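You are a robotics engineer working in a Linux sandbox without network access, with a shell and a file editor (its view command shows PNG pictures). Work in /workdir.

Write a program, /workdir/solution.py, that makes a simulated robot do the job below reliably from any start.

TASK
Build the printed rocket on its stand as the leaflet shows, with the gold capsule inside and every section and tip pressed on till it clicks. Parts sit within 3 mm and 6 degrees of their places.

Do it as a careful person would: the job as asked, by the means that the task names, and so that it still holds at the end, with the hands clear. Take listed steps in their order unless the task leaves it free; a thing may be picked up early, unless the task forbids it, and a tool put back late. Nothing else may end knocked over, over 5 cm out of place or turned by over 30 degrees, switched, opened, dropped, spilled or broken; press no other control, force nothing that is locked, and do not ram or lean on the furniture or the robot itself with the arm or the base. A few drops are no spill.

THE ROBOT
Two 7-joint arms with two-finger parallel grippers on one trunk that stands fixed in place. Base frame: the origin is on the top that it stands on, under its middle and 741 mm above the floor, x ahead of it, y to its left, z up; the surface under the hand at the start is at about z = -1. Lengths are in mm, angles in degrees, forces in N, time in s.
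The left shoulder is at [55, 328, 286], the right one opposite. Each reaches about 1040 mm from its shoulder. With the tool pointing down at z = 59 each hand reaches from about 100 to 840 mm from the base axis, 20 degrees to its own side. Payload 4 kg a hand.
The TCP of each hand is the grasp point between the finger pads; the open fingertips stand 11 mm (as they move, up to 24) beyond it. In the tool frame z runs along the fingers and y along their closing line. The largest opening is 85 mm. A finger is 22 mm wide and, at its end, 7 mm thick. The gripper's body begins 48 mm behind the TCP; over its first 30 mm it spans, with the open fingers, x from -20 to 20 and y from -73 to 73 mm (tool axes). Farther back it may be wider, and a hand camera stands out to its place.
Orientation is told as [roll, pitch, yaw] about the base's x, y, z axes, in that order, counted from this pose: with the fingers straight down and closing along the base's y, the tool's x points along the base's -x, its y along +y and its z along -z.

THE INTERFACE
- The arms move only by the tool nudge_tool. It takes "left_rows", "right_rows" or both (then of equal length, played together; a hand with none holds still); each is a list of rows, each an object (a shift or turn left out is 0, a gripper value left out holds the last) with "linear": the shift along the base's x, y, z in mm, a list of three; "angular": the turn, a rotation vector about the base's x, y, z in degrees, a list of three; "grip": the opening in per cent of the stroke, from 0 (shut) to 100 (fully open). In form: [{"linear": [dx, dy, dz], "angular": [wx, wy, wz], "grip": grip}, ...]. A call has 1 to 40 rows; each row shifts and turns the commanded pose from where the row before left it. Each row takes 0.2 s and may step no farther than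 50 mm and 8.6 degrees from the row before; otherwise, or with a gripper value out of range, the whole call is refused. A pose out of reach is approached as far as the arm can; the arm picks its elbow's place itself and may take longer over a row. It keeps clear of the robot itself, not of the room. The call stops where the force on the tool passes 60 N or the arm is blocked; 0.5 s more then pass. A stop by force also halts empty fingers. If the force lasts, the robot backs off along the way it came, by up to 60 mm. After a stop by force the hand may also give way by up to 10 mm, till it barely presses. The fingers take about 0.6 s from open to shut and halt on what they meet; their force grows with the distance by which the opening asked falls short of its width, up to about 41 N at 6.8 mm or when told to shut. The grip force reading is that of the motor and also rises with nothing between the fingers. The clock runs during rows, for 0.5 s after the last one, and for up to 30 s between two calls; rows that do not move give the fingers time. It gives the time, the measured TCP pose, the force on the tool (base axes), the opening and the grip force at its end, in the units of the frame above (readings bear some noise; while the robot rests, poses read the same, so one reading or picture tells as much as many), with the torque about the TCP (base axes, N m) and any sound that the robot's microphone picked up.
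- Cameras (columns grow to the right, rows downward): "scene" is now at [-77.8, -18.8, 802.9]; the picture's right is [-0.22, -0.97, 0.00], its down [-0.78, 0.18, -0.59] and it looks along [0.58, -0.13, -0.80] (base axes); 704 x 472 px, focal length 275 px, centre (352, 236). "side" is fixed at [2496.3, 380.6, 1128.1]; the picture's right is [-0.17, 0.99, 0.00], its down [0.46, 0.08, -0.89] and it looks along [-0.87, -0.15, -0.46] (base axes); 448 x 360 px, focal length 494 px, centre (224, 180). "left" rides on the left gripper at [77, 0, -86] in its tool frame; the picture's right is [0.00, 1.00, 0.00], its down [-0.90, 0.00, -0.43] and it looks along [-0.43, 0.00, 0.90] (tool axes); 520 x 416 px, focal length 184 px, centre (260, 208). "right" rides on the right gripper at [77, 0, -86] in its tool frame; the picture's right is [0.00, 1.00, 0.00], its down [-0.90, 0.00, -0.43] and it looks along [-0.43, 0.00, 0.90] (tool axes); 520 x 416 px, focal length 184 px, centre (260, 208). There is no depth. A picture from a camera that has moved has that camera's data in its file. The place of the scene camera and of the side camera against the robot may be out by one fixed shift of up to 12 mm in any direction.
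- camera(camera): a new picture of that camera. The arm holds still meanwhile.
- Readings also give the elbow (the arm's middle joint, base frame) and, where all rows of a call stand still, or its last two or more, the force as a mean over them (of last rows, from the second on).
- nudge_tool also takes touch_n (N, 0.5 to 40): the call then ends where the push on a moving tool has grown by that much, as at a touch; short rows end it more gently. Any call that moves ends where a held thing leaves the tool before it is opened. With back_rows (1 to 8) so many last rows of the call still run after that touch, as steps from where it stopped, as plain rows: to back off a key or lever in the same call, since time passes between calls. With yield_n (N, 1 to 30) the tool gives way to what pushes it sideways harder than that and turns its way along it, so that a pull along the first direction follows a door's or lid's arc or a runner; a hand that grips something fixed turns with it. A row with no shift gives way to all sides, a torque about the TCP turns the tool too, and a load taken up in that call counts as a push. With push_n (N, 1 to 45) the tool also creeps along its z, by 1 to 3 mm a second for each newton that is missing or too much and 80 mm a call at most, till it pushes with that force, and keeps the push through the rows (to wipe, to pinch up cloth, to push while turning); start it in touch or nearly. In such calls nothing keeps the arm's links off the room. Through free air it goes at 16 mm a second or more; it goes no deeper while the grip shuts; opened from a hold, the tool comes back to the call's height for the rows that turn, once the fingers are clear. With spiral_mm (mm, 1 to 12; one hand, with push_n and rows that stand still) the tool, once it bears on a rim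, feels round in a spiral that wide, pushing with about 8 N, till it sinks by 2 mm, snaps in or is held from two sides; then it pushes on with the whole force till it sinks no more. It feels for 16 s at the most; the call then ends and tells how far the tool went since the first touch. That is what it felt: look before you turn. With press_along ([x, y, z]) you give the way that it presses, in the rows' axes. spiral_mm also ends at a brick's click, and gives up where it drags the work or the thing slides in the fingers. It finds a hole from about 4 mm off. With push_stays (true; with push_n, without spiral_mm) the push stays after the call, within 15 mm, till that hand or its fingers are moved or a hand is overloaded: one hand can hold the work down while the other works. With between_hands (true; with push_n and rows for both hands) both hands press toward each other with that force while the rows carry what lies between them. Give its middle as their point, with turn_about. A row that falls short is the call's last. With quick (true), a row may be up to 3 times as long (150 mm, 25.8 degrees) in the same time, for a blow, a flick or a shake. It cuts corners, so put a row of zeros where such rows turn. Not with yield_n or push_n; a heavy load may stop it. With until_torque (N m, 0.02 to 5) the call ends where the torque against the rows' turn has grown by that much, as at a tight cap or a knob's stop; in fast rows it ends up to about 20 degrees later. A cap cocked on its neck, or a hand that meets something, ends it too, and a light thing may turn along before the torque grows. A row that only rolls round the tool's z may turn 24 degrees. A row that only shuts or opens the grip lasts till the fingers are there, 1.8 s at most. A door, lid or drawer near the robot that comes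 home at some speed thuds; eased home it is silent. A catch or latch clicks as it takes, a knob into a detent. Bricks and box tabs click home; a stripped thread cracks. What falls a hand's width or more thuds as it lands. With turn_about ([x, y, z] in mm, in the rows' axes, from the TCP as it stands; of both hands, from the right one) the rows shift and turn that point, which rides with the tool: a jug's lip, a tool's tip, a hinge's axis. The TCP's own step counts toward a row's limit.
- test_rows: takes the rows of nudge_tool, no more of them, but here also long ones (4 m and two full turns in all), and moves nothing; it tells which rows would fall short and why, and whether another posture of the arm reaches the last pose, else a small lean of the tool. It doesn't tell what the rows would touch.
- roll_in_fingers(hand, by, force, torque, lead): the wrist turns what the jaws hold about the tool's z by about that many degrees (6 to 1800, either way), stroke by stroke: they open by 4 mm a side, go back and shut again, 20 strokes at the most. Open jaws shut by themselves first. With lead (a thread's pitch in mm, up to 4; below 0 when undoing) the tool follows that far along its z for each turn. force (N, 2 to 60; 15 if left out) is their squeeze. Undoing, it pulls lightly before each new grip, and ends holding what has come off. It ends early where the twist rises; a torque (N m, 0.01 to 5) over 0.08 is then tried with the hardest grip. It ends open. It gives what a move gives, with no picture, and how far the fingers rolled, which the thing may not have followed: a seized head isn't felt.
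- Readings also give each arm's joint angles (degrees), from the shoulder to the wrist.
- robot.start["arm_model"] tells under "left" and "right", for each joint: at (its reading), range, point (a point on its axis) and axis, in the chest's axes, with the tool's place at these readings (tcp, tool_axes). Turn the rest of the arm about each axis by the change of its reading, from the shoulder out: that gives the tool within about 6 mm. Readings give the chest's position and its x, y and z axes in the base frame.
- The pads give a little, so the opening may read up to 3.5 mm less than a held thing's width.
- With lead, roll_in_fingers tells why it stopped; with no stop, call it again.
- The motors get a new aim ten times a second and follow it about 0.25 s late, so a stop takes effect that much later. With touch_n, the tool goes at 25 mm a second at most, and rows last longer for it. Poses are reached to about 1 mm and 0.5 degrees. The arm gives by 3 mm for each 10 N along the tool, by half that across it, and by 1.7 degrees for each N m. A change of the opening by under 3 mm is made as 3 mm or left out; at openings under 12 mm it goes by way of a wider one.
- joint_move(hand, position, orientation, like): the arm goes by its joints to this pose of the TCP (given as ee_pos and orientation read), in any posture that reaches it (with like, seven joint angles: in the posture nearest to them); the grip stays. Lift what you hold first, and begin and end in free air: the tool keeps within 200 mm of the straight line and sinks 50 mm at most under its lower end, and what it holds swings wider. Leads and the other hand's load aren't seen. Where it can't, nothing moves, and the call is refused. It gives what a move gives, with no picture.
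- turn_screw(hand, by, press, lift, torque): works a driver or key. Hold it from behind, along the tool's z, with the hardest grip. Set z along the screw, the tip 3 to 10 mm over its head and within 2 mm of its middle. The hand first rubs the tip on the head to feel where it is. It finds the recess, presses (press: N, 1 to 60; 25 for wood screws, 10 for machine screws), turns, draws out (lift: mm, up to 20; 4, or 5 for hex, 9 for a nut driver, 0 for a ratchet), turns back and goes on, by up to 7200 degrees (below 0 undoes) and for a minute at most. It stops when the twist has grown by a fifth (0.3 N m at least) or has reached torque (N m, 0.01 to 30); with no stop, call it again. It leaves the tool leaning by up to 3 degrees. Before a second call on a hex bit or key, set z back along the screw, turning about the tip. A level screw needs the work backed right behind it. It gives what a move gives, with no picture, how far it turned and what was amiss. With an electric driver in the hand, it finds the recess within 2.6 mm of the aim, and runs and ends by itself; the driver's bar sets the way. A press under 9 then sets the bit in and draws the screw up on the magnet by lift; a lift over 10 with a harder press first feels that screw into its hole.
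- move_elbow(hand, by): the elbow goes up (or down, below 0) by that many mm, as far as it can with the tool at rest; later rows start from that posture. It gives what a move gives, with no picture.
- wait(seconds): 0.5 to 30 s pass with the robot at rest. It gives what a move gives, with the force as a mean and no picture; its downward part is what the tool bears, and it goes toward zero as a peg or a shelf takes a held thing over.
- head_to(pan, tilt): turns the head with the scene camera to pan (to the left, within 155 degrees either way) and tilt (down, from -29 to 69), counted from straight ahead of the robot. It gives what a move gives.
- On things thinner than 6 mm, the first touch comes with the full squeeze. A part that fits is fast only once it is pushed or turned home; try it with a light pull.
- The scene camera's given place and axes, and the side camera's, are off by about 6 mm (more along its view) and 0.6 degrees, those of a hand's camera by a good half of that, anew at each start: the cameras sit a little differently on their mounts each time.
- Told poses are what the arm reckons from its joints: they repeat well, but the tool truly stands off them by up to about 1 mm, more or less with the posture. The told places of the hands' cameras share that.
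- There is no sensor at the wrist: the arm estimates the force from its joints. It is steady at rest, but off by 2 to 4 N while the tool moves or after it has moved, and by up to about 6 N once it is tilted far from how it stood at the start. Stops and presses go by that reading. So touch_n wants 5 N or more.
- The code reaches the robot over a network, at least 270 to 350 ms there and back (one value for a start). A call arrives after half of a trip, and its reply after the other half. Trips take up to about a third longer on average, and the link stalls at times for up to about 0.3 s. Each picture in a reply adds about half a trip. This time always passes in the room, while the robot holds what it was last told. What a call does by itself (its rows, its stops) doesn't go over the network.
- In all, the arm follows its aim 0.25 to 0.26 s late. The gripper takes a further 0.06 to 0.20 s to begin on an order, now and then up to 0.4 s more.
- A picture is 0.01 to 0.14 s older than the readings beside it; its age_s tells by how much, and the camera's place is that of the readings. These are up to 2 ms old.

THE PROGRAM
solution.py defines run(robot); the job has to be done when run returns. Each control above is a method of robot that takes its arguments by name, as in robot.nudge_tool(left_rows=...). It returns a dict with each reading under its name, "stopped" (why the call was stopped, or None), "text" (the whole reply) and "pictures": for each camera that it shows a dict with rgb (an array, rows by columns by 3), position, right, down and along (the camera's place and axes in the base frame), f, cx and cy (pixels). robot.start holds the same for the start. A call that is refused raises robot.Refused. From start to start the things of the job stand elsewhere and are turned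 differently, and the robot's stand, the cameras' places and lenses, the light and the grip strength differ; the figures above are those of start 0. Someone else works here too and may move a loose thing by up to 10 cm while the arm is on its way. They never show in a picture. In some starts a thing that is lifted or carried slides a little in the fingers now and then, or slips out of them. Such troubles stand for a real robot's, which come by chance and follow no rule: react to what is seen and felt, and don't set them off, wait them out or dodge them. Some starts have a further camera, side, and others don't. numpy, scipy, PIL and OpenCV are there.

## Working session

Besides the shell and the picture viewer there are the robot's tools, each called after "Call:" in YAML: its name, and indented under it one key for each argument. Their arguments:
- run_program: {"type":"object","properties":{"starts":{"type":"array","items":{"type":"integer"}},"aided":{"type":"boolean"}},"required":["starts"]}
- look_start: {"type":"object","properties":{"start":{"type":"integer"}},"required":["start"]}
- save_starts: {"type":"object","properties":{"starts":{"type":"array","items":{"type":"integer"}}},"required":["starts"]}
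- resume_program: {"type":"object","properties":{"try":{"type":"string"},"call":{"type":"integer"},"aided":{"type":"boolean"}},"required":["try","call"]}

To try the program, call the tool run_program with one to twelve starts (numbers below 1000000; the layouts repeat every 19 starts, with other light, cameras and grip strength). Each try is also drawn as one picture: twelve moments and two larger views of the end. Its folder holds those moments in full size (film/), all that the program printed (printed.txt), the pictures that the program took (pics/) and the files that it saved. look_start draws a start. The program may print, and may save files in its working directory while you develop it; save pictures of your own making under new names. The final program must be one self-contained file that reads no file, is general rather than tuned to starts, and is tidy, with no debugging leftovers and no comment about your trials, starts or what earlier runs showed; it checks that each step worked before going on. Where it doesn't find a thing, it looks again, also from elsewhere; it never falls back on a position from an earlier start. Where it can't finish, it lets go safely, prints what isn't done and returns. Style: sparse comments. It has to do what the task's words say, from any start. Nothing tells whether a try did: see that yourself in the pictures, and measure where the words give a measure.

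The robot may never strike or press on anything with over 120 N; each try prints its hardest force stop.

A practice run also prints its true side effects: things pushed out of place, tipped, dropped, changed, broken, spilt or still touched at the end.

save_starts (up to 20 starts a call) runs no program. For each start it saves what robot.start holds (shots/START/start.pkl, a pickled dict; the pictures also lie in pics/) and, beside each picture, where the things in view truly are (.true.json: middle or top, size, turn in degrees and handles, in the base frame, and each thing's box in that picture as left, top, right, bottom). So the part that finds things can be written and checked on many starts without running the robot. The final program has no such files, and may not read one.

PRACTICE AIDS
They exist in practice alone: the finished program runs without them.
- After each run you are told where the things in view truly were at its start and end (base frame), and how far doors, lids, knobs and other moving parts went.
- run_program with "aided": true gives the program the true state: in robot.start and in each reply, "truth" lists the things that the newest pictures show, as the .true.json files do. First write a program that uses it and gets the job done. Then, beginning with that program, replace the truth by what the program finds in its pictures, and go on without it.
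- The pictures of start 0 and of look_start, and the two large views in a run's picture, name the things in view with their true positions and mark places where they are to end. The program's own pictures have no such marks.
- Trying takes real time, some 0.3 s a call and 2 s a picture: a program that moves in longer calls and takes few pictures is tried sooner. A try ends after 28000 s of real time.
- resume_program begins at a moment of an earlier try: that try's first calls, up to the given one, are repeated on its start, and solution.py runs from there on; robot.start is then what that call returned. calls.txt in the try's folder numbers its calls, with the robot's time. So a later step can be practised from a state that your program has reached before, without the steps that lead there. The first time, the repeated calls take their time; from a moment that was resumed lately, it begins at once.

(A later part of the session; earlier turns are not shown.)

```bash
cd /workdir/dev; sed -n 285,372p src/j_job.py; cat src/i_plan.py
```

```text
            before, after = (view.pixels(apply(scene.to_camera(view, b), points[outline])) for b in (firm, slid))
            moved = abs(np.sum((after - before) * normals[outline], 1)).max(initial=0)
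            unseen = min(5, abs((slid.p - firm.p) @ unit(firm.p - scene.mounts[view.hand][:3, 3])))
            merit = slid.score - 0.01 * norm(slid.p - firm.p) - 0.045 * unseen - 0.006 * angle_between(slid.axis, firm.axis)
            if merit > least and slid.score > max(0.28 + 0.72 * firm.score, 0.5) and moved > 1.5:
                best, least = slid, merit
        self.firm = firm.score
        self.grasps += [best.T] * (best is not firm)
        before, held.T, held.score = held.p, best.T, best.score
        return norm(held.p - before) > 2

    def carry(self, targets, planner):
        """Takes the held part over one of the targets; gives the part's pose there."""
        held = self.scene.held[0]
        for _ in range(4):
            grasp = inv(held.T)
            options = [(slant((T @ grasp)[:3, :3], 75), T @ grasp) for target in targets for T in copies(held.kind, target)]
            for leeway in (0, 1):
                _, tool, q = planner.best(self.hand, options, self.rig.opening(self.hand) + 9,
                                          planner.load(held.kind, grasp), leeway=leeway)
                if q is not None:
                    break
            else:
                raise Failed(f"the {held.kind} cannot be put there as it is held")
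            self.travel(q)
            view = self.look()
            if not self.check_held(view):
                return tool @ inv(grasp), view
        raise Failed(f"the {held.kind} does not stay put in the fingers")

    def release(self, least=0.0):
        rig, scene = self.rig, self.scene
        rig.unload(self.hand)
        rig.holding, scene.held = None, []
        rig.grip(self.hand, max(14, rig.opening(self.hand) + 8))
        self.rise(self.space(), least)

    def free_spots(self, planner, count):
        """Open places on the table among the parts, within easy reach."""
        space, shoulder, edges = planner.space, self.rig.arms["right"].shoulder, self.table.equations
        spots = lattice(range(100, 700, 15), range(-450, 300, 15), [0])
        spots = spots[(spots[:, :2] @ edges[:, :2].T + edges[:, 2]).max(1) < -10]
        free = cv2.distanceTransform(np.uint8(space.maps[0] < space.floor + 1), cv2.DIST_L2, 3)
        room = free[tuple(np.int32(spots[:, :2] - space.CORNER).T)]
        cost, chosen = 0.1 * abs(norm(spots[:, :2] - shoulder[:2]) - 450) - np.minimum(room, 100), []
        for i in np.argsort(cost):
            if room[i] > 42 and len(chosen) < count and all(norm(spots[i] - c) > 80 for c in chosen):
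                chosen.append(spots[i])
        return chosen

    def lying_at(self, kind, R, spot, lift=0.0):
        yaws = range(0, 360, 30) if kind == "fin" or abs(R[2, 2]) < 0.99 else range(0, 90 if kind == "tail" else 1, 15)
        return [self.scene.resting(kind, rot(Z, yaw) @ R, spot, lift) for yaw in yaws]

    def set_down(self, targets, planner):
        rig, scene, held = self.rig, self.scene, self.scene.held[0]
        T, view = self.carry(targets, planner)
        scene.refresh(view)
        body = Body(held.kind, T)
        if self.space().above(scene.points(body, held.shape.corners), 2) < -2:
            raise Failed("the place to set it down is taken")
        rig.line(self.hand, shifted(T, 12 * Z) @ inv(held.T), 20)
        rig.lower(self.hand, shifted(T, -3 * Z) @ inv(held.T))
        rig.unload(self.hand)
        self.lost_at, body.sure = body.p, any(abs(R[2, 2] - T[2, 2]) < 0.03 for R in RESTS[body.kind])
        scene.loose.append(body)
        self.release()

    def stage(self, body, seats, planner):
        """Moves a part that cannot be seated from where it lies to a place or a side from which it can."""
        kind, fallback = body.kind, None
        rests = sorted((R for R in RESTS[kind] if R[2, 2] > -0.9), key=lambda R: R[2, 2] < 0.9)
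        for leeway, spot, R in itertools.product((0, 1), self.free_spots(planner, 3), rests):
            # A lying tip is stood up on the rim of its base, from where it rights itself.
            on_rim = kind == "tip" and R[2, 2] > 0 > body.axis[2]
            poses = self.lying_at(kind, rot(Y, 22 * on_rim) @ R, spot, 2 * on_rim)
            plan = planner.transfer(body, [b.T for b in poses], False, 200, leeway)
            if plan:
                fallback = fallback or (plan, [b.T for b in poses])
                targets = [b.T for b in poses if on_rim or planner.transfer(b, seats, True, 200)]
                plan = planner.transfer(body, targets, False, 100 * leeway, leeway)
                if plan:
                    break
        else:
            if not fallback:
                return self.drag(body, planner)
            plan, targets = fallback
        if self.pick(body, plan, planner.space):


# ---------------------------------------------------------------- planning grasps

Hold = collections.namedtuple("Hold", "axes width contact cost")
Transfer = collections.namedtuple("Transfer", "cost hand grasp width opening source target over_source over_target")


def holds(kind, scale, seating):
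    """Ways to hold a part: the tool's axes in the part's frame, the width and the points that the pads may bear on."""
    shape, top = SHAPES[kind], FLANKS[kind][0]
    if kind == "fin":
        face = lattice(range(12, 46, 4), [0], range(1, 43, 2))
        face = face[face[:, 2] < 60 - 0.9 * face[:, 0]]
        sides = [(rot(Z, a), 4, face, 0) for a in (0, 180)]
        sides += [(rot(Z, a), 46.5, lattice([23.25], [0], range(1, 20)), 20) for a in (90, 270) if not seating]
    else:
        line = lattice([0], [0], np.arange(0.5, top))
        sides = [(rot(Z, a), 2 * shape.high[0], line, 0) for a in ((22.5, 45, 67.5) if kind == "tail" else (0,))]
        if not seating and kind != "tip":
            sides += [(rot(X, a), shape.high[2], ring(3, shape.middle[2])[0], 25) for a in (90, -90)]
    for R, width, contact, cost in sides:
        for lean in [0] if abs(R[2, 2]) < 0.5 and kind != "tail" else np.arange(-180, 180, 5 if kind == "tip" else 7.5):
            yield Hold(R @ tool_axes(0, lean), width * scale, contact * scale, cost)


def place_pads(kind, hold, scale, opening, planes, seating):
    """Grasps that keep the pads above the planes (normal, height), with their costs; most contact first."""
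    R, end = hold.axes, fingertip(hold.width)
    contact = hold.contact @ R
    origins = lattice(np.arange(-10, np.ptp(contact[:, 0]) + 10.1) + contact[:, 0].min(), [contact[:, 1].mean()],
                      np.arange(0, np.ptp(contact[:, 2]) + 10, 0.5) + contact[:, 2].min() - end)
    pads = np.vstack([gripper(round(w)).pieces[i] for w in (hold.width, opening) for i in (1, 3)])
    if kind == "fin" and hold.width < 10:
        planes = [*planes, (X, 11.5 * scale), (Z, 15 * scale)]
    elif kind == "capsule" and seating:
        planes = [*planes, (Z, 10 * scale)]
    for normal, height in planes:
        origins = origins[origins @ R.T @ normal + (pads @ R.T @ normal).min() >= height]
    origins = origins[(SHAPES[kind].corners @ R[:, 2]).min() * scale - origins[:, 2] > -42]

    def depth(points):
        q = points - origins[:, None]
        return np.minimum(11 - abs(q[..., 0]), np.minimum(end - q[..., 2], q[..., 2] - end + 30))

    if seating and kind != "fin":
        free = lattice(np.array([-0.13, 0, 0.13]) * SHAPES[kind].high[0], [0], FLANKS[kind][1] * scale - np.arange(0, 20, 2))
        origins = origins[depth(free @ rot(Z, heading(R[:, 1]) - 90).T @ R).max(1, initial=-1) <= 0]
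    inside = np.clip(depth(contact), 0, 7) / 7
    cover = inside.sum(1) * (0.5 if kind == "fin" and hold.width < 10 else 1)
    centre = inside @ contact / np.maximum(inside.sum(1), 1e-6)[:, None] - origins
    cost = 60 / np.clip(cover, 0.01, 17) + 0.05 * abs(centre[:, 0]) + 0.02 * (end - centre[:, 2])
    left = cover > 1.5
    while left.any():
        best = np.where(left, cost, np.inf).argmin()
        yield pose(R @ origins[best], R), cost[best]
        left &= norm(origins - origins[best]) > 3.5


def slant(R, most=62):
    """What it costs to work with the tool's axes R: leaning, and above all closing off the level."""
    lean, roll = np.degrees(np.arccos(np.clip(-R[2, 2], -1, 1))), np.degrees(np.arcsin(min(1, abs(R[2, 1]))))
    return 0.012 * lean ** 2 + 0.2 * lean + roll if lean < most and roll < 31 else np.inf


def copies(kind, T):
    """The poses in which the part looks the same."""
    return [T @ turned(Z, spin) for spin in range(0, 360, {"fin": 360, "tail": 90}.get(kind, 15))]


class Planner:
    """Chooses the hand, the grasp and the postures that take a part from where it is to where it goes."""

    def __init__(self, rig, space, scale, handicaps, least_lift):
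        self.rig, self.space, self.scale, self.handicaps, self.least_lift = rig, space, scale, handicaps, least_lift
        self.rated = {}

    def load(self, kind, grasp):
        return apply(inv(grasp), SHAPES[kind].corners[::3 if kind != "fin" else 1] * self.scale)

    def fits(self, T, opening, leeway=0):
        """Whether the hand has room at T; with leeway it may come closer to things than a plan should take it."""
        fingers, rest = (apply(T, points) for points in hand_points(round(opening)))
        return (self.space.above(fingers, 1 - leeway) > 0.3 - leeway and self.space.above(rest, 2 - leeway) > 3 - 2 * leeway
                and self.space.within(rest) > -10 * leeway)

    def rate(self, hand, T, opening, load, leeway):
        """The cost of coming straight down to the tool pose T, and the posture to start that from."""
        key = hand, round(opening), len(load), leeway, *np.round(T[:3] * (30, 30, 30, 1)).ravel()
        if key not in self.rated:
            self.rated[key] = np.inf, None
            if self.fits(T, opening, leeway):
                space = self.space
                fingers, rest = (apply(T, points) for points in hand_points(round(opening)))
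                everything = np.vstack([fingers, rest, apply(T, load)])
                lift = max(5 - space.headroom(everything), 30 - space.above(everything, 3), self.least_lift)
                cost, q = self.rig.posture(hand, T, space, lift, leeway)
                tight = 8 * (space.above(fingers, 2) < 0) + 3 * (space.above(fingers, 3) < 0)
                sight = apply(T, np.linspace(self.rig.mounts[hand][:3, 3], load.mean(0) if len(load) else 24 * Z, 30))
                self.rated[key] = cost + tight + np.clip(12 - space.above(rest, 3), 0, 12) + 25 * (space.above(sight, 0) < -15), q
        return self.rated[key]

    def best(self, hand, options, opening, load=np.zeros((0, 3)), limit=np.inf, leeway=0):
        """The cheapest of the options (cost, tool pose): its whole cost, its pose and the posture over it."""
        found = limit, None, None
        for extra, T in sorted(options, key=lambda option: option[0]):
            if extra < found[0]:
                cost, q = self.rate(hand, T, opening, load, leeway)
                found = min(found, (extra + cost, T, q), key=lambda f: f[0])
        return found

    def transfer(self, body, targets, seating, enough=0.0, leeway=0):
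        """The best transfer, or the first that costs less than enough; leeway lets the fingers into tight places."""
        kind, ways = body.kind, []
        sources, targets = copies(kind, body.T), [copy for T in targets for copy in copies(kind, T)]
        for hold in holds(kind, self.scale, seating):
            places = [(slant(R), T) for T in targets for R in [T[:3, :3] @ hold.axes] if R[2, 2] < -0.47 and abs(R[2, 1]) < 0.1]
            picks = collections.defaultdict(list)
            for T in sources if places else ():
                if slant(T[:3, :3] @ hold.axes) < np.inf:
                    picks[tuple(np.round(T[2, :3], 1))].append((slant(T[:3, :3] @ hold.axes), T))
            ways += [(hold.cost + group[0][0] + places[0][0], hold, group, places) for group in picks.values()]
        best = None
        for least, hold, picks, places in sorted(ways, key=lambda way: way[0]):
            if best and best.cost < max(least + 8, enough):
                break
            opening = min(85, max(20, hold.width + 12 - 6 * leeway + 20 * abs(picks[0][1][2, :3] @ hold.axes[:, 1])))
            start, end, gap = picks[0][1][2], places[0][1][2], 0.8 if kind == "fin" else 1.8
            planes = [(start[:3], (SHAPES[kind].corners @ start[:3]).min() * self.scale + gap),
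                      (end[:3], self.space.floor - end[3] + gap)][:2 - seating]
            grasps = itertools.islice(place_pads(kind, hold, self.scale, opening, planes, seating), 1 + 14 * leeway)
            for (grasp, cost), hand in itertools.product(grasps, self.handicaps):
                spent, load = cost + hold.cost + self.handicaps[hand], self.load(kind, grasp)
                limit = (best.cost if best else np.inf) - spent
                first, G, over_source = self.best(hand, [(c, T @ grasp) for c, T in picks], opening, load,
                                                  limit - places[0][0], leeway)
                if G is not None:
                    then, W, over_target = self.best(hand, [(c, T @ grasp) for c, T in places], hold.width + 10, load, limit - first)
                    if W is not None:
                        best = Transfer(spent + first + then, hand, grasp, hold.width, opening, G, W, over_source, over_target)
        return best
```

```bash
cd /workdir/dev; cat src/h_scene.py src/c_parts.py src/b_shape.py
```

```text
# ---------------------------------------------------------------- what stands where

def has_heading(body):
    return body.kind in ("stand", "tail", "fin") or abs(body.axis[2]) < 0.99


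class Scene(Sight):
    """The loose parts, the rocket so far and the scenery, as found in the hand cameras' pictures."""

    def __init__(self, mounts, shoulders):
        super().__init__(mounts)
        self.floor, self.loose, self.held, self.built, self.leaflet, self.racks = -4.0, [], [], [], [], []
        blocks = [np.vstack([disc(0, 0, 72, z) for z in (-10, 130)]), np.vstack([disc(0, 0, 30, 130), disc(-70, 0, 40, 900)])]
        for x, y, z in shoulders:
            blocks += [box((x - 60, x + 60), (y - 60, y + 60), (-10, 12)), np.vstack([disc(x, y, 50, h) for h in (0, z - 90)])]
        self.trunk = Body(Shape(blocks=blocks), np.eye(4))

    def bodies(self):
        return [*self.loose, *self.built, *self.leaflet, *self.racks, self.trunk]

    def points(self, body, points):
        return apply(body.T, points * self.size_of(body))

    def middle(self, body):
        return self.points(body, body.shape.middle)

    def solids(self, bodies):
        return [self.points(body, skin) for body in bodies for skin in skins(body.shape)]

    def resting(self, kind, R, middle, lift=0.0):
        """The part with the axes R, lying on the table with its middle over the given point."""
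        shape = SHAPES[kind]
        p = middle - R @ shape.middle * self.scale
        p[2] = self.floor + (lift - (shape.corners @ R[2]).min() * (kind != "stand")) * self.scale
        return Body(kind, pose(p, R))

    def covered(self, view, bodies):
        return cv2.dilate(self.mask(view, [view.gripper, *view.held, *bodies]), np.ones((3, 3))) > 0

    def lookup(self, view, image, uv):
        at = np.clip(uv + 1.5, 0, view.size + 1).astype(int)
        return image[at[..., 1], at[..., 0]]

    def find_leaflet(self, views):
        paper = {v: np.pad(np.where(v.colours["white"], 1, -1 * v.colours["wood"]) * ~self.covered(v, []), 1) for v in views}
        places = lattice(range(100, 901, 25), range(-500, 501, 25), range(0, 360, 10))
        for gap in (20, 6):
            across, up = np.linspace(-190, 190, 7), (25, 70, 120)
            inner = [a * Y + b * SLOPE for a in across for b in (gap + 6, 70, 150, 270)]
            outer = [a * Y - (gap - 3) * X for a in across]
            for points, half in ((inner, 207 - gap), (outer, 213 + gap)):
                points += [a * Y + b * SLOPE for a in (half, -half) for b in up]
            signs = np.repeat([1 / len(inner), -1 / len(outer)], [len(inner), len(outer)])
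            points = np.array(inner + outer) @ np.swapaxes(rot(Z, places[:, 2]), 1, 2)
            points = np.float32(points + places[:, None] * (1, 1, 0) + self.floor * Z)
            score = sum(self.lookup(v, paper[v], self.project(v, points)) @ signs for v in views)
            x, y, yaw = places[score.argmax()]
            places = (x, y, yaw) + lattice(range(-30, 31, 3), range(-30, 31, 3), np.arange(-9, 9.1, 1.5))
        self.leaflet = [Body(LEAFLET, pose((x, y, self.floor), rot(Z, yaw)))] if score.max() > 0.25 * len(views) else []

    def wall_side(self):
        """The way to the wall that the leaflet backs on, and where that side of the table begins."""
        if not self.leaflet:
            return np.zeros(3), -np.inf
        way = np.round(unit(self.leaflet[0].T[:3, 0] ** 3))
        return way, min(self.leaflet[0].p @ way - 60, 430 if way[0] else 150)

    def evidence(self, view, kind, known):
        """Plus one where the part's colour shows unexplained, minus one where the part cannot be."""
        colour = COLOURS[kind]
        kin = next((k for k in ({"red", "orange", "gold", "yellow"}, {"white", "dark", None}) if colour in k), {colour})
        alike = [b for b in known if b in self.leaflet or COLOURS.get(b.kind) in kin]
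        shows = view.colours[colour]
        return np.pad(np.int8(shows & ~self.covered(view, alike)) - (~shows & ~self.covered(view, known)), 1)

    def cover(self, view, body, evidence, shifts=np.zeros((1, 3))):
        """The areas (mm²) of the body's outline that speak for it and against it, at each of the shifts."""
        middle = self.middle(body)
        q = apply(inv(self.camera(view)), middle)
        if q[2] < 0.3 * norm(q) + 20:
            return np.zeros((2, len(shifts)))
        half, centre = int(1.3 * view.f * body.shape.radius * norm(q) / q[2] ** 2) + 2, view.pixels(q)
        origin = np.floor(centre) - half
        pixels = np.argwhere(self.mask(view, [body], 1, origin, np.full(2, 2 * half)))[:, ::-1] + origin
        stride = len(pixels) // 110 + 1
        votes = self.lookup(view, evidence, pixels[::stride] + (self.project(view, middle + shifts) - centre)[:, None])
        return np.array([(votes > 0).sum(1), (votes < 0).sum(1)]) * stride * q[2] ** 3 / norm(q) / view.f ** 2

    def rays(self, view, kind, evidence):
        """Lines of sight to the blobs that have about the part's size."""
        shape, C = SHAPES[kind], self.camera(view)
        blobs = np.uint8(evidence[1:-1, 1:-1] > 0)
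        if COLOURS[kind] in ("white", "dark"):
            blobs = cv2.morphologyEx(blobs, cv2.MORPH_OPEN, np.ones((4, 4)))
        _, _, stats, centres = cv2.connectedComponentsWithStats(blobs)
        for count, centre in zip(stats[1:, 4], centres[1:]):
            way = unit([*(centre - view.centre) / view.f, 1])
            ray = C[:3, :3] @ way
            reach = (self.floor + shape.middle[2] - C[2, 3]) / min(ray[2], -0.01)
            share = count * (reach / view.f) ** 2 * way[2] ** 3 / shape.radius ** 2
            spot = C[:3, 3] + reach * ray
            if ray[2] < -0.4 and 0.08 < share < 8 and -100 < spot[0] < 1150 and abs(spot[1]) < 700:
                yield reach / min(share, 0.7) ** 0.3, spot, ray

    def settle(self, body, evidence, known, reaches=(3, 2, 1.5), free=False):
        """A copy of a body fitted to the views, with its quality from 0 to 1; unless free, it keeps its height and tilt."""
        body, views = body.moved(body.T), self.best_views(self.middle(body), evidence)
        slack = [4, 4, 6, 12, 12, 12] if free else [4, 4, 0.2, 0, 0, 12 * has_heading(body)]
        self.fit([(v, body) for v in views[:3]], {body: slack}, known + ([] if free else self.rack(body)), reaches)
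        good, bad = sum((self.cover(v, body, evidence[v])[:, 0] for v in views), np.zeros(2))
        body.gain, body.quality = good - 0.5 * bad, body.score * min(1, 1.3 * good / (good + bad + 40), body.seen / 25)
        return body

    def polish(self, body, evidence, known, free=False):
        """Fits again from nearby poses, for as long as that gives a better match."""
        steps = np.diag([3, 2.5, 4, 12, 12, 12] if free else [3, 2.5, 0, 0, 0, 5 * has_heading(body)])
        for _ in range(4):
            pivot = pose(self.middle(body), rot(Z, heading(body.T[:3, 0])))
            nearby = [pivot @ pose(s[:3], from_rotvec(s[3:])) @ inv(pivot) @ body.T for s in (*steps, *-steps) if s.any()]
            best = max((self.settle(body.moved(T), evidence, known, free=free) for T in nearby), key=lambda b: b.quality)
            if best.quality < body.quality + 0.015:
                break
            body = best
        return body

    def best_views(self, spot, evidence):
        seeing = [v for v in evidence if self.lookup(v, evidence[v], self.project(v, spot + disc(0, 0, 6))).any()]
        return sorted(seeing, key=lambda v: norm(self.camera(v)[:3, 3] - spot))[:4]

    def guesses(self, kind, spot, ray, evidence):
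        """Ways for the part to rest on that line of sight whose outlines cover its colour well."""
        views, bodies = self.best_views(spot, evidence), []
        steps = np.linspace(-1, 1, 19 if kind == "fin" else 11) * min(22, 0.6 * SHAPES[kind].radius)
        shifts = lattice(steps, steps, [0])
        for i, (R, lift) in enumerate([(np.eye(3), RACK_HEIGHT)] * (kind == "fin") + [(R, 0) for R in RESTS[kind]]):
            found, kept = {}, []
            for yaw in range(0, 360, 15) if kind == "fin" or abs(R[2, 2]) < 0.9 else [0]:
                body = self.resting(kind, rot(Z, yaw) @ R, spot, lift)
                body.T = shifted(body.T, (self.middle(body)[2] - spot[2]) * ray / ray[2] * (1, 1, 0))
                good, bad = sum((self.cover(v, body, evidence[v], shifts) for v in views), np.zeros((2, 1)))
                best = np.argmax(good - 0.8 * bad)
                body.T, body.gain, body.usual = shifted(body.T, shifts[best]), good[best] - 0.5 * bad[best], i == 0
                found[yaw] = body
            for yaw in sorted(found, key=lambda y: -found[y].gain):
                if len(kept) < (5 if i == 0 else 2) and all(abs(wrap(yaw - y)) > 20 for y in kept):
                    kept.append(yaw)
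            bodies += [found[yaw] for yaw in kept]
        most = max(b.gain for b in bodies)
        return [b for b in bodies if b.gain > max(0, 0.6 * most)]

    def explain(self, kind, spot, ray, evidence, known):
        """The likeliest of the guesses after fitting their edges."""
        bodies = []
        for guess in self.guesses(kind, spot, ray, evidence):
            for spin in range(0, {"tail": 90, "stand": 180}.get(kind, 1), 15):
                if spin == 0 or bodies[-1].score > 0.3:
                    bodies.append(self.settle(guess.moved(guess.T @ turned(Z, spin)), evidence, known))
                    bodies[-1].quality -= 0.05 * (not guess.usual)
        most = max([b.gain for b in bodies] + [50])
        return max(bodies, key=lambda b: b.quality + 0.3 * b.gain / most, default=None)

    def rack(self, body):
        """The piece of the rack that a raised fin stands in."""
        raised = body.kind == "fin" and body.axis[2] > 0.98 and 2 < body.p[2] - self.floor < 8
        return [Body(RACK, body.T)] if raised else []

    def sightings(self, kind, evidence):
        spots = []
        for _, spot, ray in sorted((r for v in evidence for r in self.rays(v, kind, evidence[v])), key=lambda r: r[0]):
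            if all(norm(spot - s) > 12 for s in spots):
                spots.append(spot)
                yield spot, ray

    def find(self, kind, views, least=0.42, near=None):
        """A part of this kind other than the known ones, or None."""
        known, best = self.bodies(), None
        evidence = {v: self.evidence(v, kind, known) for v in views}
        for spot, ray in self.sightings(kind, evidence):
            if near is not None and norm((spot - near)[:2]) > 120:
                continue
            body = self.explain(kind, spot, ray, evidence, known)
            if body and kind == "fin":
                body = self.polish(body, evidence, known)
            if body and body.quality > least:
                best, least = body, body.quality
            if least > 0.58:
                break
        return best

    def examine(self, kind, spot, views, hints):
        """A part near spot that may lie on something or lean on it, from close views of several sides, or None."""
        known, plain = self.bodies(), self.find(kind, views, 0.35, spot)
        if len(views) < 2:
            return plain
        evidence = {v: self.evidence(v, kind, known) for v in views}
        places = lattice(range(-90, 91, 4), range(-90, 91, 4), range(2, 220, 4)) + (*spot[:2], self.floor)
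        votes = sum(np.sqrt(self.lookup(v, cv2.GaussianBlur(np.float32(e > 0), (0, 0), 0.3 * SHAPES[kind].radius),
                                        self.project(v, places))) for v, e in evidence.items())
        guesses, shifts = [], lattice(*[(-6, -3, 0, 3, 6)] * 3)
        if not plain or plain.quality < 0.62:
            for R in Rotation.random(500 if kind == "fin" else 100, 0).as_matrix():
                body = Body(kind, pose(places[votes.argmax()] - R @ SHAPES[kind].middle * self.scale, R))
                good, bad = sum(self.cover(v, body, evidence[v], shifts) for v in views)
                body.T, body.gain = shifted(body.T, shifts[np.argmax(good - bad)]), max(good - bad)
                guesses.append(body)
        guesses = sorted(guesses, key=lambda b: -b.gain)[:16] + [Body(kind, T) for T in hints] + [plain] * bool(plain)
        askew = max((self.settle(b, evidence, known, (7, 4, 3, 2, 1.5), True) for b in guesses), key=lambda b: b.quality)
        askew = self.polish(askew, evidence, known, True)
        sunk = self.points(askew, askew.shape.corners)[:, 2].min() < self.floor - 2
        return plain if sunk or askew.quality < max(0.42, plain.quality + 0.07 if plain else 0) else askew

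    def missing(self):
        return [k for k in COLOURS for _ in range(COUNTS[k] - sum(b.kind == k for b in self.loose + self.held + self.built))]

    def find_missing(self, views, least=0.42):
        for kind in self.missing():
            body = self.find(kind, views, least)
            if body:
                self.loose.append(body)
                self.racks += self.rack(body)

    def forget_moved(self, view):
        for body in list(self.loose):
            known = [b for b in self.bodies() if b is not body]
            evidence = self.evidence(view, body.kind, known)
            good, bad = self.cover(view, body, evidence)[:, 0]
            if bad > max(2.5 * good, 0.3 * body.shape.radius ** 2) and self.settle(body, {view: evidence}, known).score < 0.45:
                self.loose.remove(body)

    def refresh(self, view):
        self.forget_moved(view)
        self.find_missing([view], 0.55)

    def confirm(self, body, view, thorough):
        """Fits a loose part anew from close by; tells whether it lies about as was thought."""
        self.loose.remove(body)
        known, middle = self.bodies(), self.middle(body)
        evidence = {view: self.evidence(view, body.kind, known)}
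        rocked = [self.resting(body.kind, rot(Z, heading(body.axis)) @ R, middle)
                  for R in RESTS[body.kind][:1 + (body.kind == "nose")] if 0.05 < abs(R[2, 2] - body.axis[2]) < 0.45]
        fits = [self.settle(b, evidence, known, r) for b in [body, *rocked] for r in ((3, 2, 1.5, 1.5), (7, 4, 2, 1.5, 1.5))]
        for other in fits[2:]:
            other.quality -= 0.08
        same = found = self.polish(max(fits, key=lambda b: b.quality), evidence, known)
        if same.quality < (0.7 if thorough else 0.5):
            found = self.find(body.kind, [view], max(0.42, same.quality + 0.06)) or same
            if same.quality > 0.52 and abs(found.axis[2] - same.axis[2]) > 0.1 and same.gain > 0.7 * found.gain:
                found = same
        if found.quality < 0.35:
            return False
        turn = norm(to_rotvec(found.T[:3, :3] @ body.T[:3, :3].T))
        body.T, body.quality = found.T, found.quality
        self.loose.append(body)
        self.racks += self.rack(body)
        return found is same and norm(self.middle(body) - middle) < 6 and turn < 12

    def find_stand(self, views):
        """Finds the stand, and from it the table's height, the parts' scale and the camera's mount."""
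        evidence = {v: self.evidence(v, "stand", self.bodies()) for v in views}
        guesses = [b for spot, ray in self.sightings("stand", evidence) for b in self.guesses("stand", spot, ray, evidence)]
        stand = max(guesses, key=lambda b: b.gain, default=None)
        for _ in range(2):
            if stand:
                self.fit([(v, stand) for v in views], {stand: [6, 6, 4, 0, 0, 5]}, self.bodies(), (6, 4, 3, 2, 1.5),
                         camera=MOUNT_SPREAD, scale=0.06)
                self.floor = stand.p[2]
                stand = self.find("stand", views, 0.35)
        self.built = [stand] if stand else []


def section(height, radius=22, peg=11, peg_height=8, bevel=0.7, marks=()):
    top = height + peg_height
    return Shape([(0, 0, [(radius - bevel, 0), (radius, bevel), (radius, height - bevel), (radius - bevel, height),
                          (peg, height), (peg, top - 1.2), (peg - 1.2, top)])],
                 marks=[ring(peg + 1, 0), *marks])


def cone(shank, height, radii, hole):
    return Shape([(0, 0, [(radii[0], 0), *zip(radii, np.linspace(shank, height, len(radii)))])], marks=[ring(hole, 0)])


def slot_edges():
    path = np.array([(21.9, 0, 6), (21.9, 2.3, 6), (21.9, 2.3, 50), (17.8, 2.3, 50), (17.8, 4.3, 50), (13.2, 4.3, 50),
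                     (13.2, 0, 50)])
    paths = [path * (1, side, 1) @ rot(Z, turn).T for turn in (0, 90, 180, 270) for side in (1, -1)]
    return [segment(a, b, 1.2) for p in paths for a, b in zip(p, p[1:])]


PIN = 38.5 / 2 ** 0.5
SHAPES = {
    "stand": Shape([(0, 0, [(62, 1), (62, 9.8), (60, 12), (18, 12), (18, 20.9), (16.9, 22)]),
                    *[(k, k, [(9, 12), (9, 21), (8, 22), (5, 22), (5, 37), (4, 38)]) for k in (PIN, -PIN)]],
                   [box((-8, 8), (-8, 8), (22, 34.4)) + box((-6.4, 6.4), (-6.4, 6.4), (36,))]),
    "tail": section(50, bevel=0.01, marks=slot_edges()),
    "fin": Shape(blocks=[box((0, 4), (-4, 4), (0, 43.5)),
                         box((4, 46.5), (-2, 2), (0, 20)) + box((4, 20.5), (-2, 2), (43.5,))]),
    "collar": section(13),
    "booster": section(62, 11, 6, 7, 0.4),
    "tip": cone(7, 27.3, [11, 10.85, 10.3, 9.1, 7.1, 4.4, 0.8], 6.6),
    "tank": section(36),
    "band": section(13),
    "cabin": section(26, marks=[ring(7.7, 34)]),
    "capsule": Shape([(0, 0, [(6.35, 0), (7.15, 0.8), (7.15, 19), (3.8, 24)])]),
    "nose": cone(14, 55.7, [22, 21.7, 20.1, 17.2, 13.2, 7.8, 1.2], 11.6),
}
COLOURS = {"stand": "dark", "nose": "red", "fin": "red", "tank": "blue", "booster": "orange", "tip": "green",
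           "band": "yellow", "capsule": "gold", "collar": "dark", "tail": "white", "cabin": "white"}
COUNTS = {**dict.fromkeys(COLOURS, 1), "fin": 4, "booster": 2, "tip": 2}
TILTS = {"stand": [0], "capsule": [0, 90], "tip": [114, 94, 0], "nose": [92, 113, 0], "fin": [0, -90]}
RESTS = {kind: [rot(Y, tilt) for tilt in TILTS.get(kind, (0, 90, 180))] for kind in COLOURS}
RESTS["fin"] += [rot(Y, 2.7) @ rot(X, a) for a in (90, -90)]
# Per part: the top of the flank that can be held, and how much of that flank has to stay free to seat it.
FLANKS = {"tail": (50, 26), "collar": (13, 1.5), "tank": (36, 10), "band": (13, 1.5), "cabin": (26, 4),
          "booster": (62, 48), "capsule": (19, 10), "tip": (11, -0.5), "nose": (22, 1.5), "fin": (43.5, 17)}
RACK_HEIGHT = 4.2
RACK = Shape(blocks=[box((-5, 53), (-21, 21), (-4, 0.5)), box((7, 44), (-7, 7), (0, 10))])
SLOPE = rot(Y, -60) @ X
LEAFLET = Shape(blocks=[box((-8, 215), (-222, 222), (0,)) + box((152, 165), (-222, 222), (272,))])
MOUNT_SPREAD = [4, 4, 6, 0.4, 0.4, 0.4]
GAMMA = 2.2
CONTRAST = np.array([[0.3, 0.5, 0.2], [0.8, -0.8, 0], [0.35, 0.35, -0.7]])


def fingertip(opening):
    """How far the fingertips stand beyond the TCP."""
    return np.sqrt(57.15 ** 2 - (opening / 2 - 5.4) ** 2) - 32.5


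@functools.lru_cache(None)
def gripper(opening):
    end, blocks = fingertip(opening), [box((-38, 38), (-38, 38), (-130, -75)) + box((-18, 18), (-30, 30), (-48,))]
    for side in (1, -1):
        pad, back, outer, knuckle = side * (opening / 2 + np.array([0, 7, 13, 27]))
        blocks += [box((-11, 11), (pad, back), (end - 38, end)) + box((-9, 9), (outer,), (end - 38, end - 6)),
                   box((-14, 14), (pad + 3 * side, knuckle), (end - 50, end - 38))
                   + box((-20, 20), (8 * side, 68 * side), (-85, -75))]
    return Shape(blocks=blocks)


# ---------------------------------------------------------------- shapes

def box(x, y, z):
    return [(a, b, c) for a in x for b in y for c in z]


def segment(a, b, spacing=1.5):
    a, b = np.array(a, float), np.array(b, float)
    n = max(2, int(norm(b - a) / spacing + 0.37))
    t = np.linspace(0, 1, 2 * n + 1)[1::2, None]
    return a + t * (b - a), np.tile(unit(b - a), (n, 1))


def ring(r, z, x=0.0, y=0.0):
    a = np.linspace(0, 2 * np.pi, int(np.clip(3 * r + 0.37, 20, 120)), endpoint=False)
    c, s = np.cos(a), np.sin(a)
    return np.stack([x + r * c, y + r * s, z + 0 * a], 1), np.stack([-s, c, 0 * a], 1)


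class Shape:
    """A union of lathed bodies (x, y, [(radius, height), ...]) and convex blocks, with further drawn edges."""

    def __init__(self, lathes=(), blocks=(), marks=()):
        self.lathes = [(np.array([x, y, 0.0]), np.array(p, float)) for x, y, p in lathes]
        self.hulls = [ConvexHull(np.array(b, float)) for b in blocks]
        edges, self.pieces, self.flanks, self.bends = list(marks), [h.points for h in self.hulls], [], []
        for c, p in self.lathes:
            way = unit(np.diff(np.vstack([(0, p[0, 1]), p, (0, p[-1, 1])]), axis=0))
            for (r, z), a, b in zip(p, way, way[1:]):
                q, t = ring(r, z, *c[:2])
                if a @ b >= 0.9:
                    self.bends.append((q, t, np.array([np.cross(t, Z) * dz - Z * dr for dr, dz in (a, b)])))
                elif r > 2:
                    edges.append((q, t))
            steps = [i + 1 for i in range(len(p) - 1) if p[i, 1] == p[i + 1, 1]]
            for part in np.split(p, steps):
                self.pieces.append(np.vstack([ring(1, 0)[0] * r + c + z * Z for r, z in part]))
                self.pieces[-1] = np.vstack([self.pieces[-1]] + [ring(r, z, *c[:2])[0] for r, z in part if r > 8])
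                for a, b in zip(part, part[1:]):
                    if b[1] - a[1] > 1.6:
                        q, t = segment((a[0], 0, a[1]), (b[0], 0, b[1]))
                        self.flanks.append(np.column_stack([np.tile(c[:2], (len(q), 1)), q[:, ::2], t[:, 0] / t[:, 2]]))
        for h in self.hulls:
            for i, (tri, near) in enumerate(zip(h.simplices, h.neighbors)):
                edges += [segment(*h.points[np.delete(tri, k)]) for k, j in enumerate(near)
                          if j > i and h.equations[i, :3] @ h.equations[j, :3] < 0.95]
        self.points, self.tangents = (np.vstack(e) for e in zip(*edges))
        self.planes = [np.unique(h.equations.round(5), axis=0) for h in self.hulls]
        self.corners = np.vstack(self.pieces)
        self.low, self.high = self.corners.min(0), self.corners.max(0)
        self.middle, self.radius = (self.low + self.high) / 2, norm(self.high - self.low) / 2

    def edges(self, eye):
        """Edge points and their tangents, with the outline of the round flanks as seen from eye."""
        points, tangents = [self.points], [self.tangents]
        for q, t, normals in self.bends:
            turns_away = np.sum(normals * (eye - q), 2).prod(0) < 0
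            points.append(q[turns_away])
            tangents.append(t[turns_away])
        if self.flanks:
            x, y, r, z, slope = np.vstack(self.flanks).T
            c = (r + slope * (eye[2] - z)) / np.maximum(np.hypot(eye[0] - x, eye[1] - y), 1e-6)
            for side in (1, -1):
                a = np.arctan2(eye[1] - y, eye[0] - x) + side * np.arccos(np.clip(c, -1, 1))
                points.append(np.stack([x + r * np.cos(a), y + r * np.sin(a), z], 1)[abs(c) < 1])
                tangents.append(unit(np.stack([slope * np.cos(a), slope * np.sin(a), 1 + 0 * a], 1))[abs(c) < 1])
        return np.vstack(points), np.vstack(tangents)

    def inside(self, q, depth):
        hit = np.zeros(len(q), bool)
        for c, p in self.lathes:
            r = np.minimum(*(np.interp(q[:, 2] + d, p[:, 1], p[:, 0], 0, 0) for d in (depth, -depth)))
            hit |= np.hypot(q[:, 0] - c[0], q[:, 1] - c[1]) < r - depth
        for e in self.planes:
            hit |= (q @ e[:, :3].T + e[:, 3]).max(1) < -depth
        return hit

    def hides(self, points, eye, depth=0.25):
        way = unit(eye - points)
        with np.errstate(divide="ignore", invalid="ignore"):
            t = np.sort([(self.low + min(depth, 0) - points) / way, (self.high - min(depth, 0) - points) / way], 0)
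        a, b = np.maximum(np.nanmax(t[0], 1), 0.8), np.minimum(np.nanmin(t[1], 1), norm(eye - points))
        hidden = a < b
        t = a[hidden, None] + (b - a)[hidden, None] * np.linspace(0, 1, 28) ** 1.6
        q = points[hidden, None] + way[hidden, None] * t[..., None]
        hidden[hidden] = self.inside(q.reshape(-1, 3), depth).reshape(t.shape).any(1)
        return hidden
```

```bash
cd /workdir/dev; cat src/d_fit.py src/f_space.py src/a_base.py
```

```text
# ---------------------------------------------------------------- fitting shapes to pictures

class Body:
    """A shape at a pose, in the base frame or, while a hand holds it, in that tool's frame."""

    def __init__(self, kind, T, hand=None):
        self.kind, self.T, self.hand = kind, T, hand
        self.shape = SHAPES[kind] if isinstance(kind, str) else kind
        self.score = self.seen = self.gain = self.quality = 0.0
        self.sure = False

    @property
    def p(self):
        return self.T[:3, 3]

    @property
    def axis(self):
        return self.T[:3, 2]

    def moved(self, T):
        return Body(self.kind, T, self.hand)


class View:
    def __init__(self, hand, picture, tool, opening):
        self.hand, self.tool, self.opening = hand, tool, round(opening)
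        self.f, self.centre = picture["f"], np.array([picture["cx"], picture["cy"]]) - 0.5
        self.rgb = np.ascontiguousarray(picture["rgb"], np.uint8)
        self.size = np.array(self.rgb.shape[1::-1])
        self.drift, self.held, self.gripper = np.zeros(3), [], Body(gripper(self.opening), np.eye(4), hand)

    def pixels(self, q):
        return self.centre + self.f * q[..., :2] / np.maximum(q[..., 2:], 1e-3)

    def colours(self):
        """Which pixels have each colour, judged against the table around them."""
        hsv = cv2.cvtColor(cv2.GaussianBlur(np.float32(self.rgb / 255), (0, 0), 0.7), cv2.COLOR_RGB2HSV)
        hue, sat, val = wrap(hsv[..., 0] - 120) + 120, hsv[..., 1], hsv[..., 2]
        wood = (hue > 10) & (hue < 62) & (sat > 0.2) & (sat < 0.66) & (val > 0.45)
        table = np.where(wood[..., None], hsv, np.median(hsv[wood], 0) if wood.any() else (0, 0.4, 0.8))[2::4, 2::4]
        table_sat, table_val = (cv2.resize(cv2.medianBlur(np.uint8(255 * table[..., k]), 25), self.size) / 255 for k in (1, 2))
        vivid = sat > table_sat + 0.12
        return {"red": (hue > -25) & (hue < 14) & (sat > 0.46), "orange": (hue > 13) & (hue < 34) & vivid,
                "gold": (hue > 26) & (hue < 52) & vivid, "yellow": (hue > 30) & (hue < 60) & vivid,
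                "green": (hue > 80) & (hue < 175) & (sat > 0.28), "blue": (hue > 190) & (hue < 250) & (sat > 0.26),
                "white": (sat < table_sat - 0.08) & (val > 0.55 * table_val),
                "dark": (sat < 0.33) & (val < np.where(sat < 0.15, 0.7, 0.55) * table_val), "wood": wood}

    def light(self):
        return np.float32(self.rgb / 255) ** GAMMA

    @staticmethod
    def sample(uv, image):
        uv = uv.astype(np.float32)
        return np.maximum(cv2.remap(image, uv[..., 0], uv[..., 1], cv2.INTER_CUBIC, borderMode=cv2.BORDER_REPLICATE), 0)


class Sight:
    """The hand cameras' true mounts and the parts' common scale, and the fits that use and refine them."""

    def __init__(self, mounts):
        self.mounts, self.scale = dict(mounts), 1.0

    def camera(self, view):
        return shifted(view.tool @ self.mounts[view.hand], view.drift)

    def project(self, view, points):
        return view.pixels(apply(inv(self.camera(view)), points))

    def size_of(self, body):
        return self.scale if isinstance(body.kind, str) else 1.0

    def to_camera(self, view, body):
        """The matrix that takes the shape's own points into the camera's frame."""
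        M = inv(self.mounts[view.hand] if body.hand else self.camera(view)) @ body.T
        M[:3, :3] *= self.size_of(body)
        return M

    def mask(self, view, bodies, zoom=1, origin=(0, 0), size=None):
        image = np.zeros((view.size if size is None else size)[::-1] * zoom, np.uint8)
        for body in bodies:
            M = self.to_camera(view, body)
            for piece in body.shape.pieces:
                q = apply(M, piece)
                ahead, behind = q[q[:, 2] > 10, None], q[q[:, 2] <= 10]
                if len(ahead):
                    cuts = ahead + (behind - ahead) * (ahead[..., 2:] - 10) / (ahead - behind)[..., 2:]
                    uv = (view.pixels(np.hstack([ahead, cuts]).reshape(-1, 3)) - origin + 0.5) * zoom - 0.5
                    cv2.fillConvexPoly(image, cv2.convexHull(np.int32(np.clip(uv, -2e4, 2e4) * 16)), 1, shift=4)
        return image

    def visible_edges(self, view, body, others):
        """Visible edge points (shape frame), their picture normals and which of them lie on the outline."""
        M = self.to_camera(view, body)
        eye = np.linalg.inv(M)[:3, 3]
        points, tangents = body.shape.edges(eye)
        q = apply(M, points)
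        uv = view.pixels(q)
        along = view.pixels(q + tangents @ M[:3, :3].T * 0.1) - uv
        keep = (q[:, 2] > 10) & (uv > 4).all(1) & (uv < view.size - 5).all(1) & (norm(along) > 0.02 * view.f / q[:, 2])
        keep[keep] = ~body.shape.hides(points[keep], eye)
        for other in others:
            if other is not body and keep.any() and other.hand in (None, view.hand):
                N = self.to_camera(view, other)
                a, b = apply(M, body.shape.middle), apply(N, other.shape.middle)
                if norm(unit(a) - unit(b)) < 1.3 * (body.shape.radius / norm(a) + other.shape.radius / norm(b)):
                    N = np.linalg.inv(N)
                    exact = other.hand == body.hand and isinstance(other.kind, str)
                    keep[keep] = ~other.shape.hides(apply(N, q[keep]), N[:3, 3], 0.25 if exact else -1.2)
        points, uv, normals = points[keep], uv[keep], unit(along[keep]) @ np.array([[0, 1], [-1, 0]])
        if len(points) < 3:
            return points[:0], normals[:0], np.zeros(0, bool)
        origin = np.floor(uv.min(0)) - 3
        mask = self.mask(view, [body], 4, origin, np.int32(uv.max(0) - origin + 4))
        plus, minus = (mask[tuple(np.int32((uv + d * normals - origin + 0.5) * 4).T[::-1])] for d in (0.6, -0.6))
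        normals[plus > minus] *= -1
        outline = plus != minus
        pairs = cKDTree(uv).query_pairs(3.0, output_type="ndarray")
        i, j = np.vstack([pairs, pairs[:, ::-1]]).T
        gap = abs(np.sum((uv[j] - uv[i]) * normals[i], 1))
        crowded = np.zeros(len(uv), bool)
        crowded[i[(abs(np.sum(normals[i] * normals[j], 1)) > 0.9) & (gap < 2.2) & outline[j]]] = True
        keep = outline | ~crowded
        return points[keep], normals[keep], outline[keep]

    def match(self, view, body, edges, reach):
        """Finds each edge in the picture along its normal; gives the pixels found and their weights."""
        points, normals, outline = edges
        uv = view.pixels(apply(self.to_camera(view, body), points))
        steps = np.arange(-reach - 1.5, reach + 1.6, 0.5)
        line = uv[:, None] + steps[:, None] * normals[:, None]
        side = (normals @ np.array([[0, 1], [-1, 0]]))[:, None]
        profile = sum(view.sample(line + k * side, view.light) for k in (-0.9, 0, 0.9)) / 3
        strength, shown = (norm(ndimage.gaussian_filter1d((p[:, 2:] - p[:, :-2]) @ CONTRAST.T, 0.8, axis=1))
                           for p in (255 * profile, 255 * profile ** (1 / GAMMA)))
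        a, b, c = strength[:, :-2], strength[:, 1:-1], strength[:, 2:]
        at = steps[2:-2] + 0.25 * np.clip((a - c) / np.minimum(a - 2 * b + c, -1e-6), -1, 1)
        peaks = np.where((b >= a) & (b > c), shown[:, 1:-1], 0)
        if COLOURS[body.kind] not in ("white", "dark"):
            own = np.minimum(view.sample(line, np.float32(view.colours[COLOURS[body.kind]])), 1)
            peaks[outline] *= np.minimum((0.5 + 0.75 * own[:, :-4]) * (1 - 0.5 * own[:, 4:]), 1)[outline]
        rows, best = np.arange(len(uv)), np.argmax(peaks * np.exp(-0.5 * (at / (0.8 * reach)) ** 2), 1)
        peak = peaks[rows, best]
        weight = peak ** 2 / (peak ** 2 + 9.0 ** 2) * np.where(outline, 1.0, 0.5)
        return uv + at[rows, best, None] * normals, weight

    def fit(self, pairs, slack, others=(), reaches=(5, 3, 2, 1.5, 1.5), camera=None, scale=0.0, drift=0, swell=0.08):
        """Moves bodies onto their edges in the (view, body) pairs.

        slack gives the prior spread of each free body, or tuple of bodies that move as one: three shifts and three turns.
        camera (six spreads), scale, drift and swell free the mount, the parts' scale, each view's place and the outlines' width.
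        """
        views = list(dict.fromkeys(v for v, _ in pairs))
        slack = {key if isinstance(key, tuple) else (key,): spread for key, spread in slack.items()}
        spreads = {**slack, **{v: np.ones(3) * drift for v in views if drift}, "scale": [scale], "swell": [swell]}
        if camera is not None:
            spreads["camera"] = camera
        ends = np.cumsum([len(s) for s in spreads.values()])
        slot = {key: slice(e - len(s), e) for (key, s), e in zip(spreads.items(), ends)}
        prior = 1 / np.maximum(np.concatenate(list(spreads.values())), 1e-5) ** 2
        total = np.zeros(len(prior))
        for reach in reaches:
            found = []
            for view, body in pairs:
                edges = self.visible_edges(view, body, [*others, view.gripper])
                if len(edges[0]):
                    found.append((view, body, edges, *self.match(view, body, edges, reach)))
            for _ in range(3):
                H, g, tally = np.diag(prior), -prior * total, {b: np.array([0, 1e-9]) for _, b in pairs}
                for view, body, (points, normals, outline), seen, weight in found:
                    M = self.to_camera(view, body)
                    q = apply(M, points)
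                    miss = np.sum((seen - view.pixels(q)) * normals, 1) - total[slot["swell"]] * outline
                    pull = view.f / q[:, 2:] * np.column_stack([normals, -np.sum(normals * q[:, :2], 1) / q[:, 2]])
                    C = (self.mounts[view.hand] if body.hand else self.camera(view))[:3, :3]
                    J = np.zeros((len(q), len(prior)))
                    for group in slack:
                        if body in group:
                            lever = q - self.to_camera(view, group[0])[:3, 3]
                            J[:, slot[group]] = np.hstack([pull @ C.T, np.radians(np.cross(lever, pull) @ C.T)])
                    if camera is not None:
                        J[:, slot["camera"]] = -np.hstack([pull, np.radians(np.cross(q, pull))])
                    if drift and not body.hand:
                        J[:, slot[view]] = -pull @ C.T
                    if isinstance(body.kind, str):
                        J[:, slot["scale"]] = np.sum((q - M[:3, 3]) * pull, 1, keepdims=True) / self.scale
                    J[:, slot["swell"]] = outline[:, None]
                    w = weight / (1 + (miss / (0.3 * reach)) ** 2) ** 2
                    H += J.T @ (J * w[:, None]) / 0.6
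                    g += J.T @ (w * miss) / 0.6
                    tally[body] += np.sum(weight * np.exp(-0.5 * (miss / 0.6) ** 2)), np.sum(np.where(outline, 1, 0.5))
                step = np.linalg.solve(H, g)
                total += step
                for key, s in slot.items():
                    if isinstance(key, tuple):
                        move = pose(key[0].p + step[s][:3], from_rotvec(step[s][3:])) @ pose(-key[0].p)
                        for body in key:
                            body.T = move @ body.T
                    elif isinstance(key, View):
                        key.drift = key.drift + step[s]
                    elif key == "camera":
                        hand = views[0].hand
                        self.mounts[hand] = self.mounts[hand] @ pose(step[s][:3], from_rotvec(step[s][3:]))
                    elif key == "scale":
                        self.scale += step[s][0]
        for body, (good, count) in tally.items():
            body.score, body.seen = good / count, count


# ---------------------------------------------------------------- free space

def disc(x, y, r, z=0.0):
    return ring(1, 0)[0] * r + (x, y, z)


def surface(blocks, spacing):
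    points = []
    for block in blocks:
        hull = ConvexHull(block)
        for corners in hull.points[hull.simplices]:
            n = int(norm(corners - np.roll(corners, 1, 0)).max() / spacing) + 1
            points += [corners] + [np.array([(i, j, n - i - j) for i in range(n + 1) for j in range(n + 1 - i)]) @ corners / n]
    points = np.vstack(points)
    return points[np.unique(np.round(points / (0.7 * spacing)), axis=0, return_index=True)[1]]


@functools.lru_cache(None)
def hand_points(opening):
    """Points on the fingers and on the rest of the hand, with its camera, in the tool frame."""
    palm, pad, link, other_pad, other_link = gripper(opening).pieces
    rest = [palm, link, other_link, box((38, 96), (-22, 22), (-125, -70)), box((-57, -38), (-25, 25), (-118, -72)),
            box((0, 92), (-47, 47), (-178, -132))]
    return np.vstack([pad, other_pad, surface([pad, other_pad], 5)]), np.vstack([*rest, surface(rest, 16)])


@functools.lru_cache(None)
def skins(shape):
    return [np.vstack([piece, surface([piece], max(3, shape.radius / 25))]) for piece in shape.pieces]


class Space:
    """Heights of what stands on the table, widened by four margins, inside an outline that keeps off the walls.

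    Shelves may hang over the side of the table that lies beyond the line wall_side (a direction and a distance).
    """

    CORNER, SIZE, MARGINS, CEILING = np.array([-300, -800]), 1600, (1, 2, 7, 18), 718

    def __init__(self, floor, solids, outline, wall_side):
        self.floor, self.maps, terraces = floor, np.full((4, self.SIZE, self.SIZE), floor, np.float32), []
        for solid in solids:
            z, cells = solid[:, 2], np.int32((solid[:, :2] - self.CORNER)[:, ::-1] * 16)
            levels = np.linspace(z.min(), z.max(), int(np.clip(np.ptp(z) / 5, 1, 28)) + 1)
            terraces += [(top, cv2.convexHull(cells[z >= low])) for low, top in zip(levels, levels[1:]) if top > floor]
        for top, hull in sorted(terraces, key=lambda t: t[0]):
            for heights, margin in zip(self.maps, self.MARGINS):
                cv2.fillConvexPoly(heights, hull, float(top), shift=4)
                cv2.polylines(heights, [hull], True, float(top), 2 * margin - 1, shift=4)
        self.outline, self.wall_side = ConvexHull(outline[:, :2]).equations, wall_side

    def height(self, points, level):
        i = np.clip(np.rint(points[..., :2] - self.CORNER).astype(int), 0, self.SIZE - 1)
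        return self.maps[level, i[..., 0], i[..., 1]]

    def above(self, points, level):
        return (points[..., 2] - self.height(points, level)).min(-1)

    def headroom(self, points):
        """Height to spare for travel, which passes over any loose part wherever it may have been put."""
        return np.minimum(self.above(points, 3) - 10, points[..., 2].min(-1) - self.floor - 84)

    def within(self, points):
        overhead = np.maximum(self.CEILING - points[..., 2], self.wall_side[1] - points @ self.wall_side[0])
        return np.minimum(-(points[..., :2] @ self.outline[:, :2].T + self.outline[:, 2]).max(-1), overhead).min(-1)
"""Builds the model rocket on its stand. Lengths are in mm, angles in degrees, forces in N."""
import collections
import functools
import itertools
import warnings

import cv2
import numpy as np
from scipy import ndimage
from scipy.sparse.csgraph import dijkstra
from scipy.spatial import ConvexHull, cKDTree
from scipy.spatial.transform import Rotation

warnings.filterwarnings("ignore", message="Gimbal lock")

X, Y, Z = np.eye(3)
HANDS = ("right", "left")
TOOL_DOWN = np.diag([-1.0, 1.0, -1.0])


class Failed(Exception):
    """A step that could not be done."""


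def unit(v):
    v = np.asarray(v, float)
    return v / np.maximum(np.linalg.norm(v, axis=-1, keepdims=True), 1e-12)


def norm(v):
    return np.linalg.norm(v, axis=-1)


def lattice(*axes):
    return np.array(list(itertools.product(*axes)), float)


def wrap(angle, period=360.0):
    return (angle + period / 2) % period - period / 2


def rot(axis, degrees):
    x, y, z = axis
    k = np.array([[0, -z, y], [z, 0, -x], [-y, x, 0.0]])
    a = np.radians(degrees)[..., None, None]
    return np.eye(3) + np.sin(a) * k + (1 - np.cos(a)) * (k @ k)


def from_rotvec(v):
    return Rotation.from_rotvec(v, degrees=True).as_matrix()


def to_rotvec(R):
    return Rotation.from_matrix(R).as_rotvec(degrees=True)


def angle_between(a, b):
    return np.degrees(np.arccos(np.clip(np.sum(unit(a) * unit(b), -1), -1, 1)))


def heading(v):
    return np.degrees(np.arctan2(v[1], v[0]))


def pose(p=(0, 0, 0), R=np.eye(3)):
    T = np.eye(4)
    T[:3, :3], T[:3, 3] = R, p
    return T


def inv(T):
    return pose(-T[:3, :3].T @ T[:3, 3], T[:3, :3].T)


def apply(T, points):
    return np.asarray(points, float) @ T[:3, :3].T + T[:3, 3]


def shifted(T, d):
    return pose(T[:3, 3] + d, T[:3, :3])


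def turned(axis, degrees):
    return pose(R=rot(axis, degrees))
```

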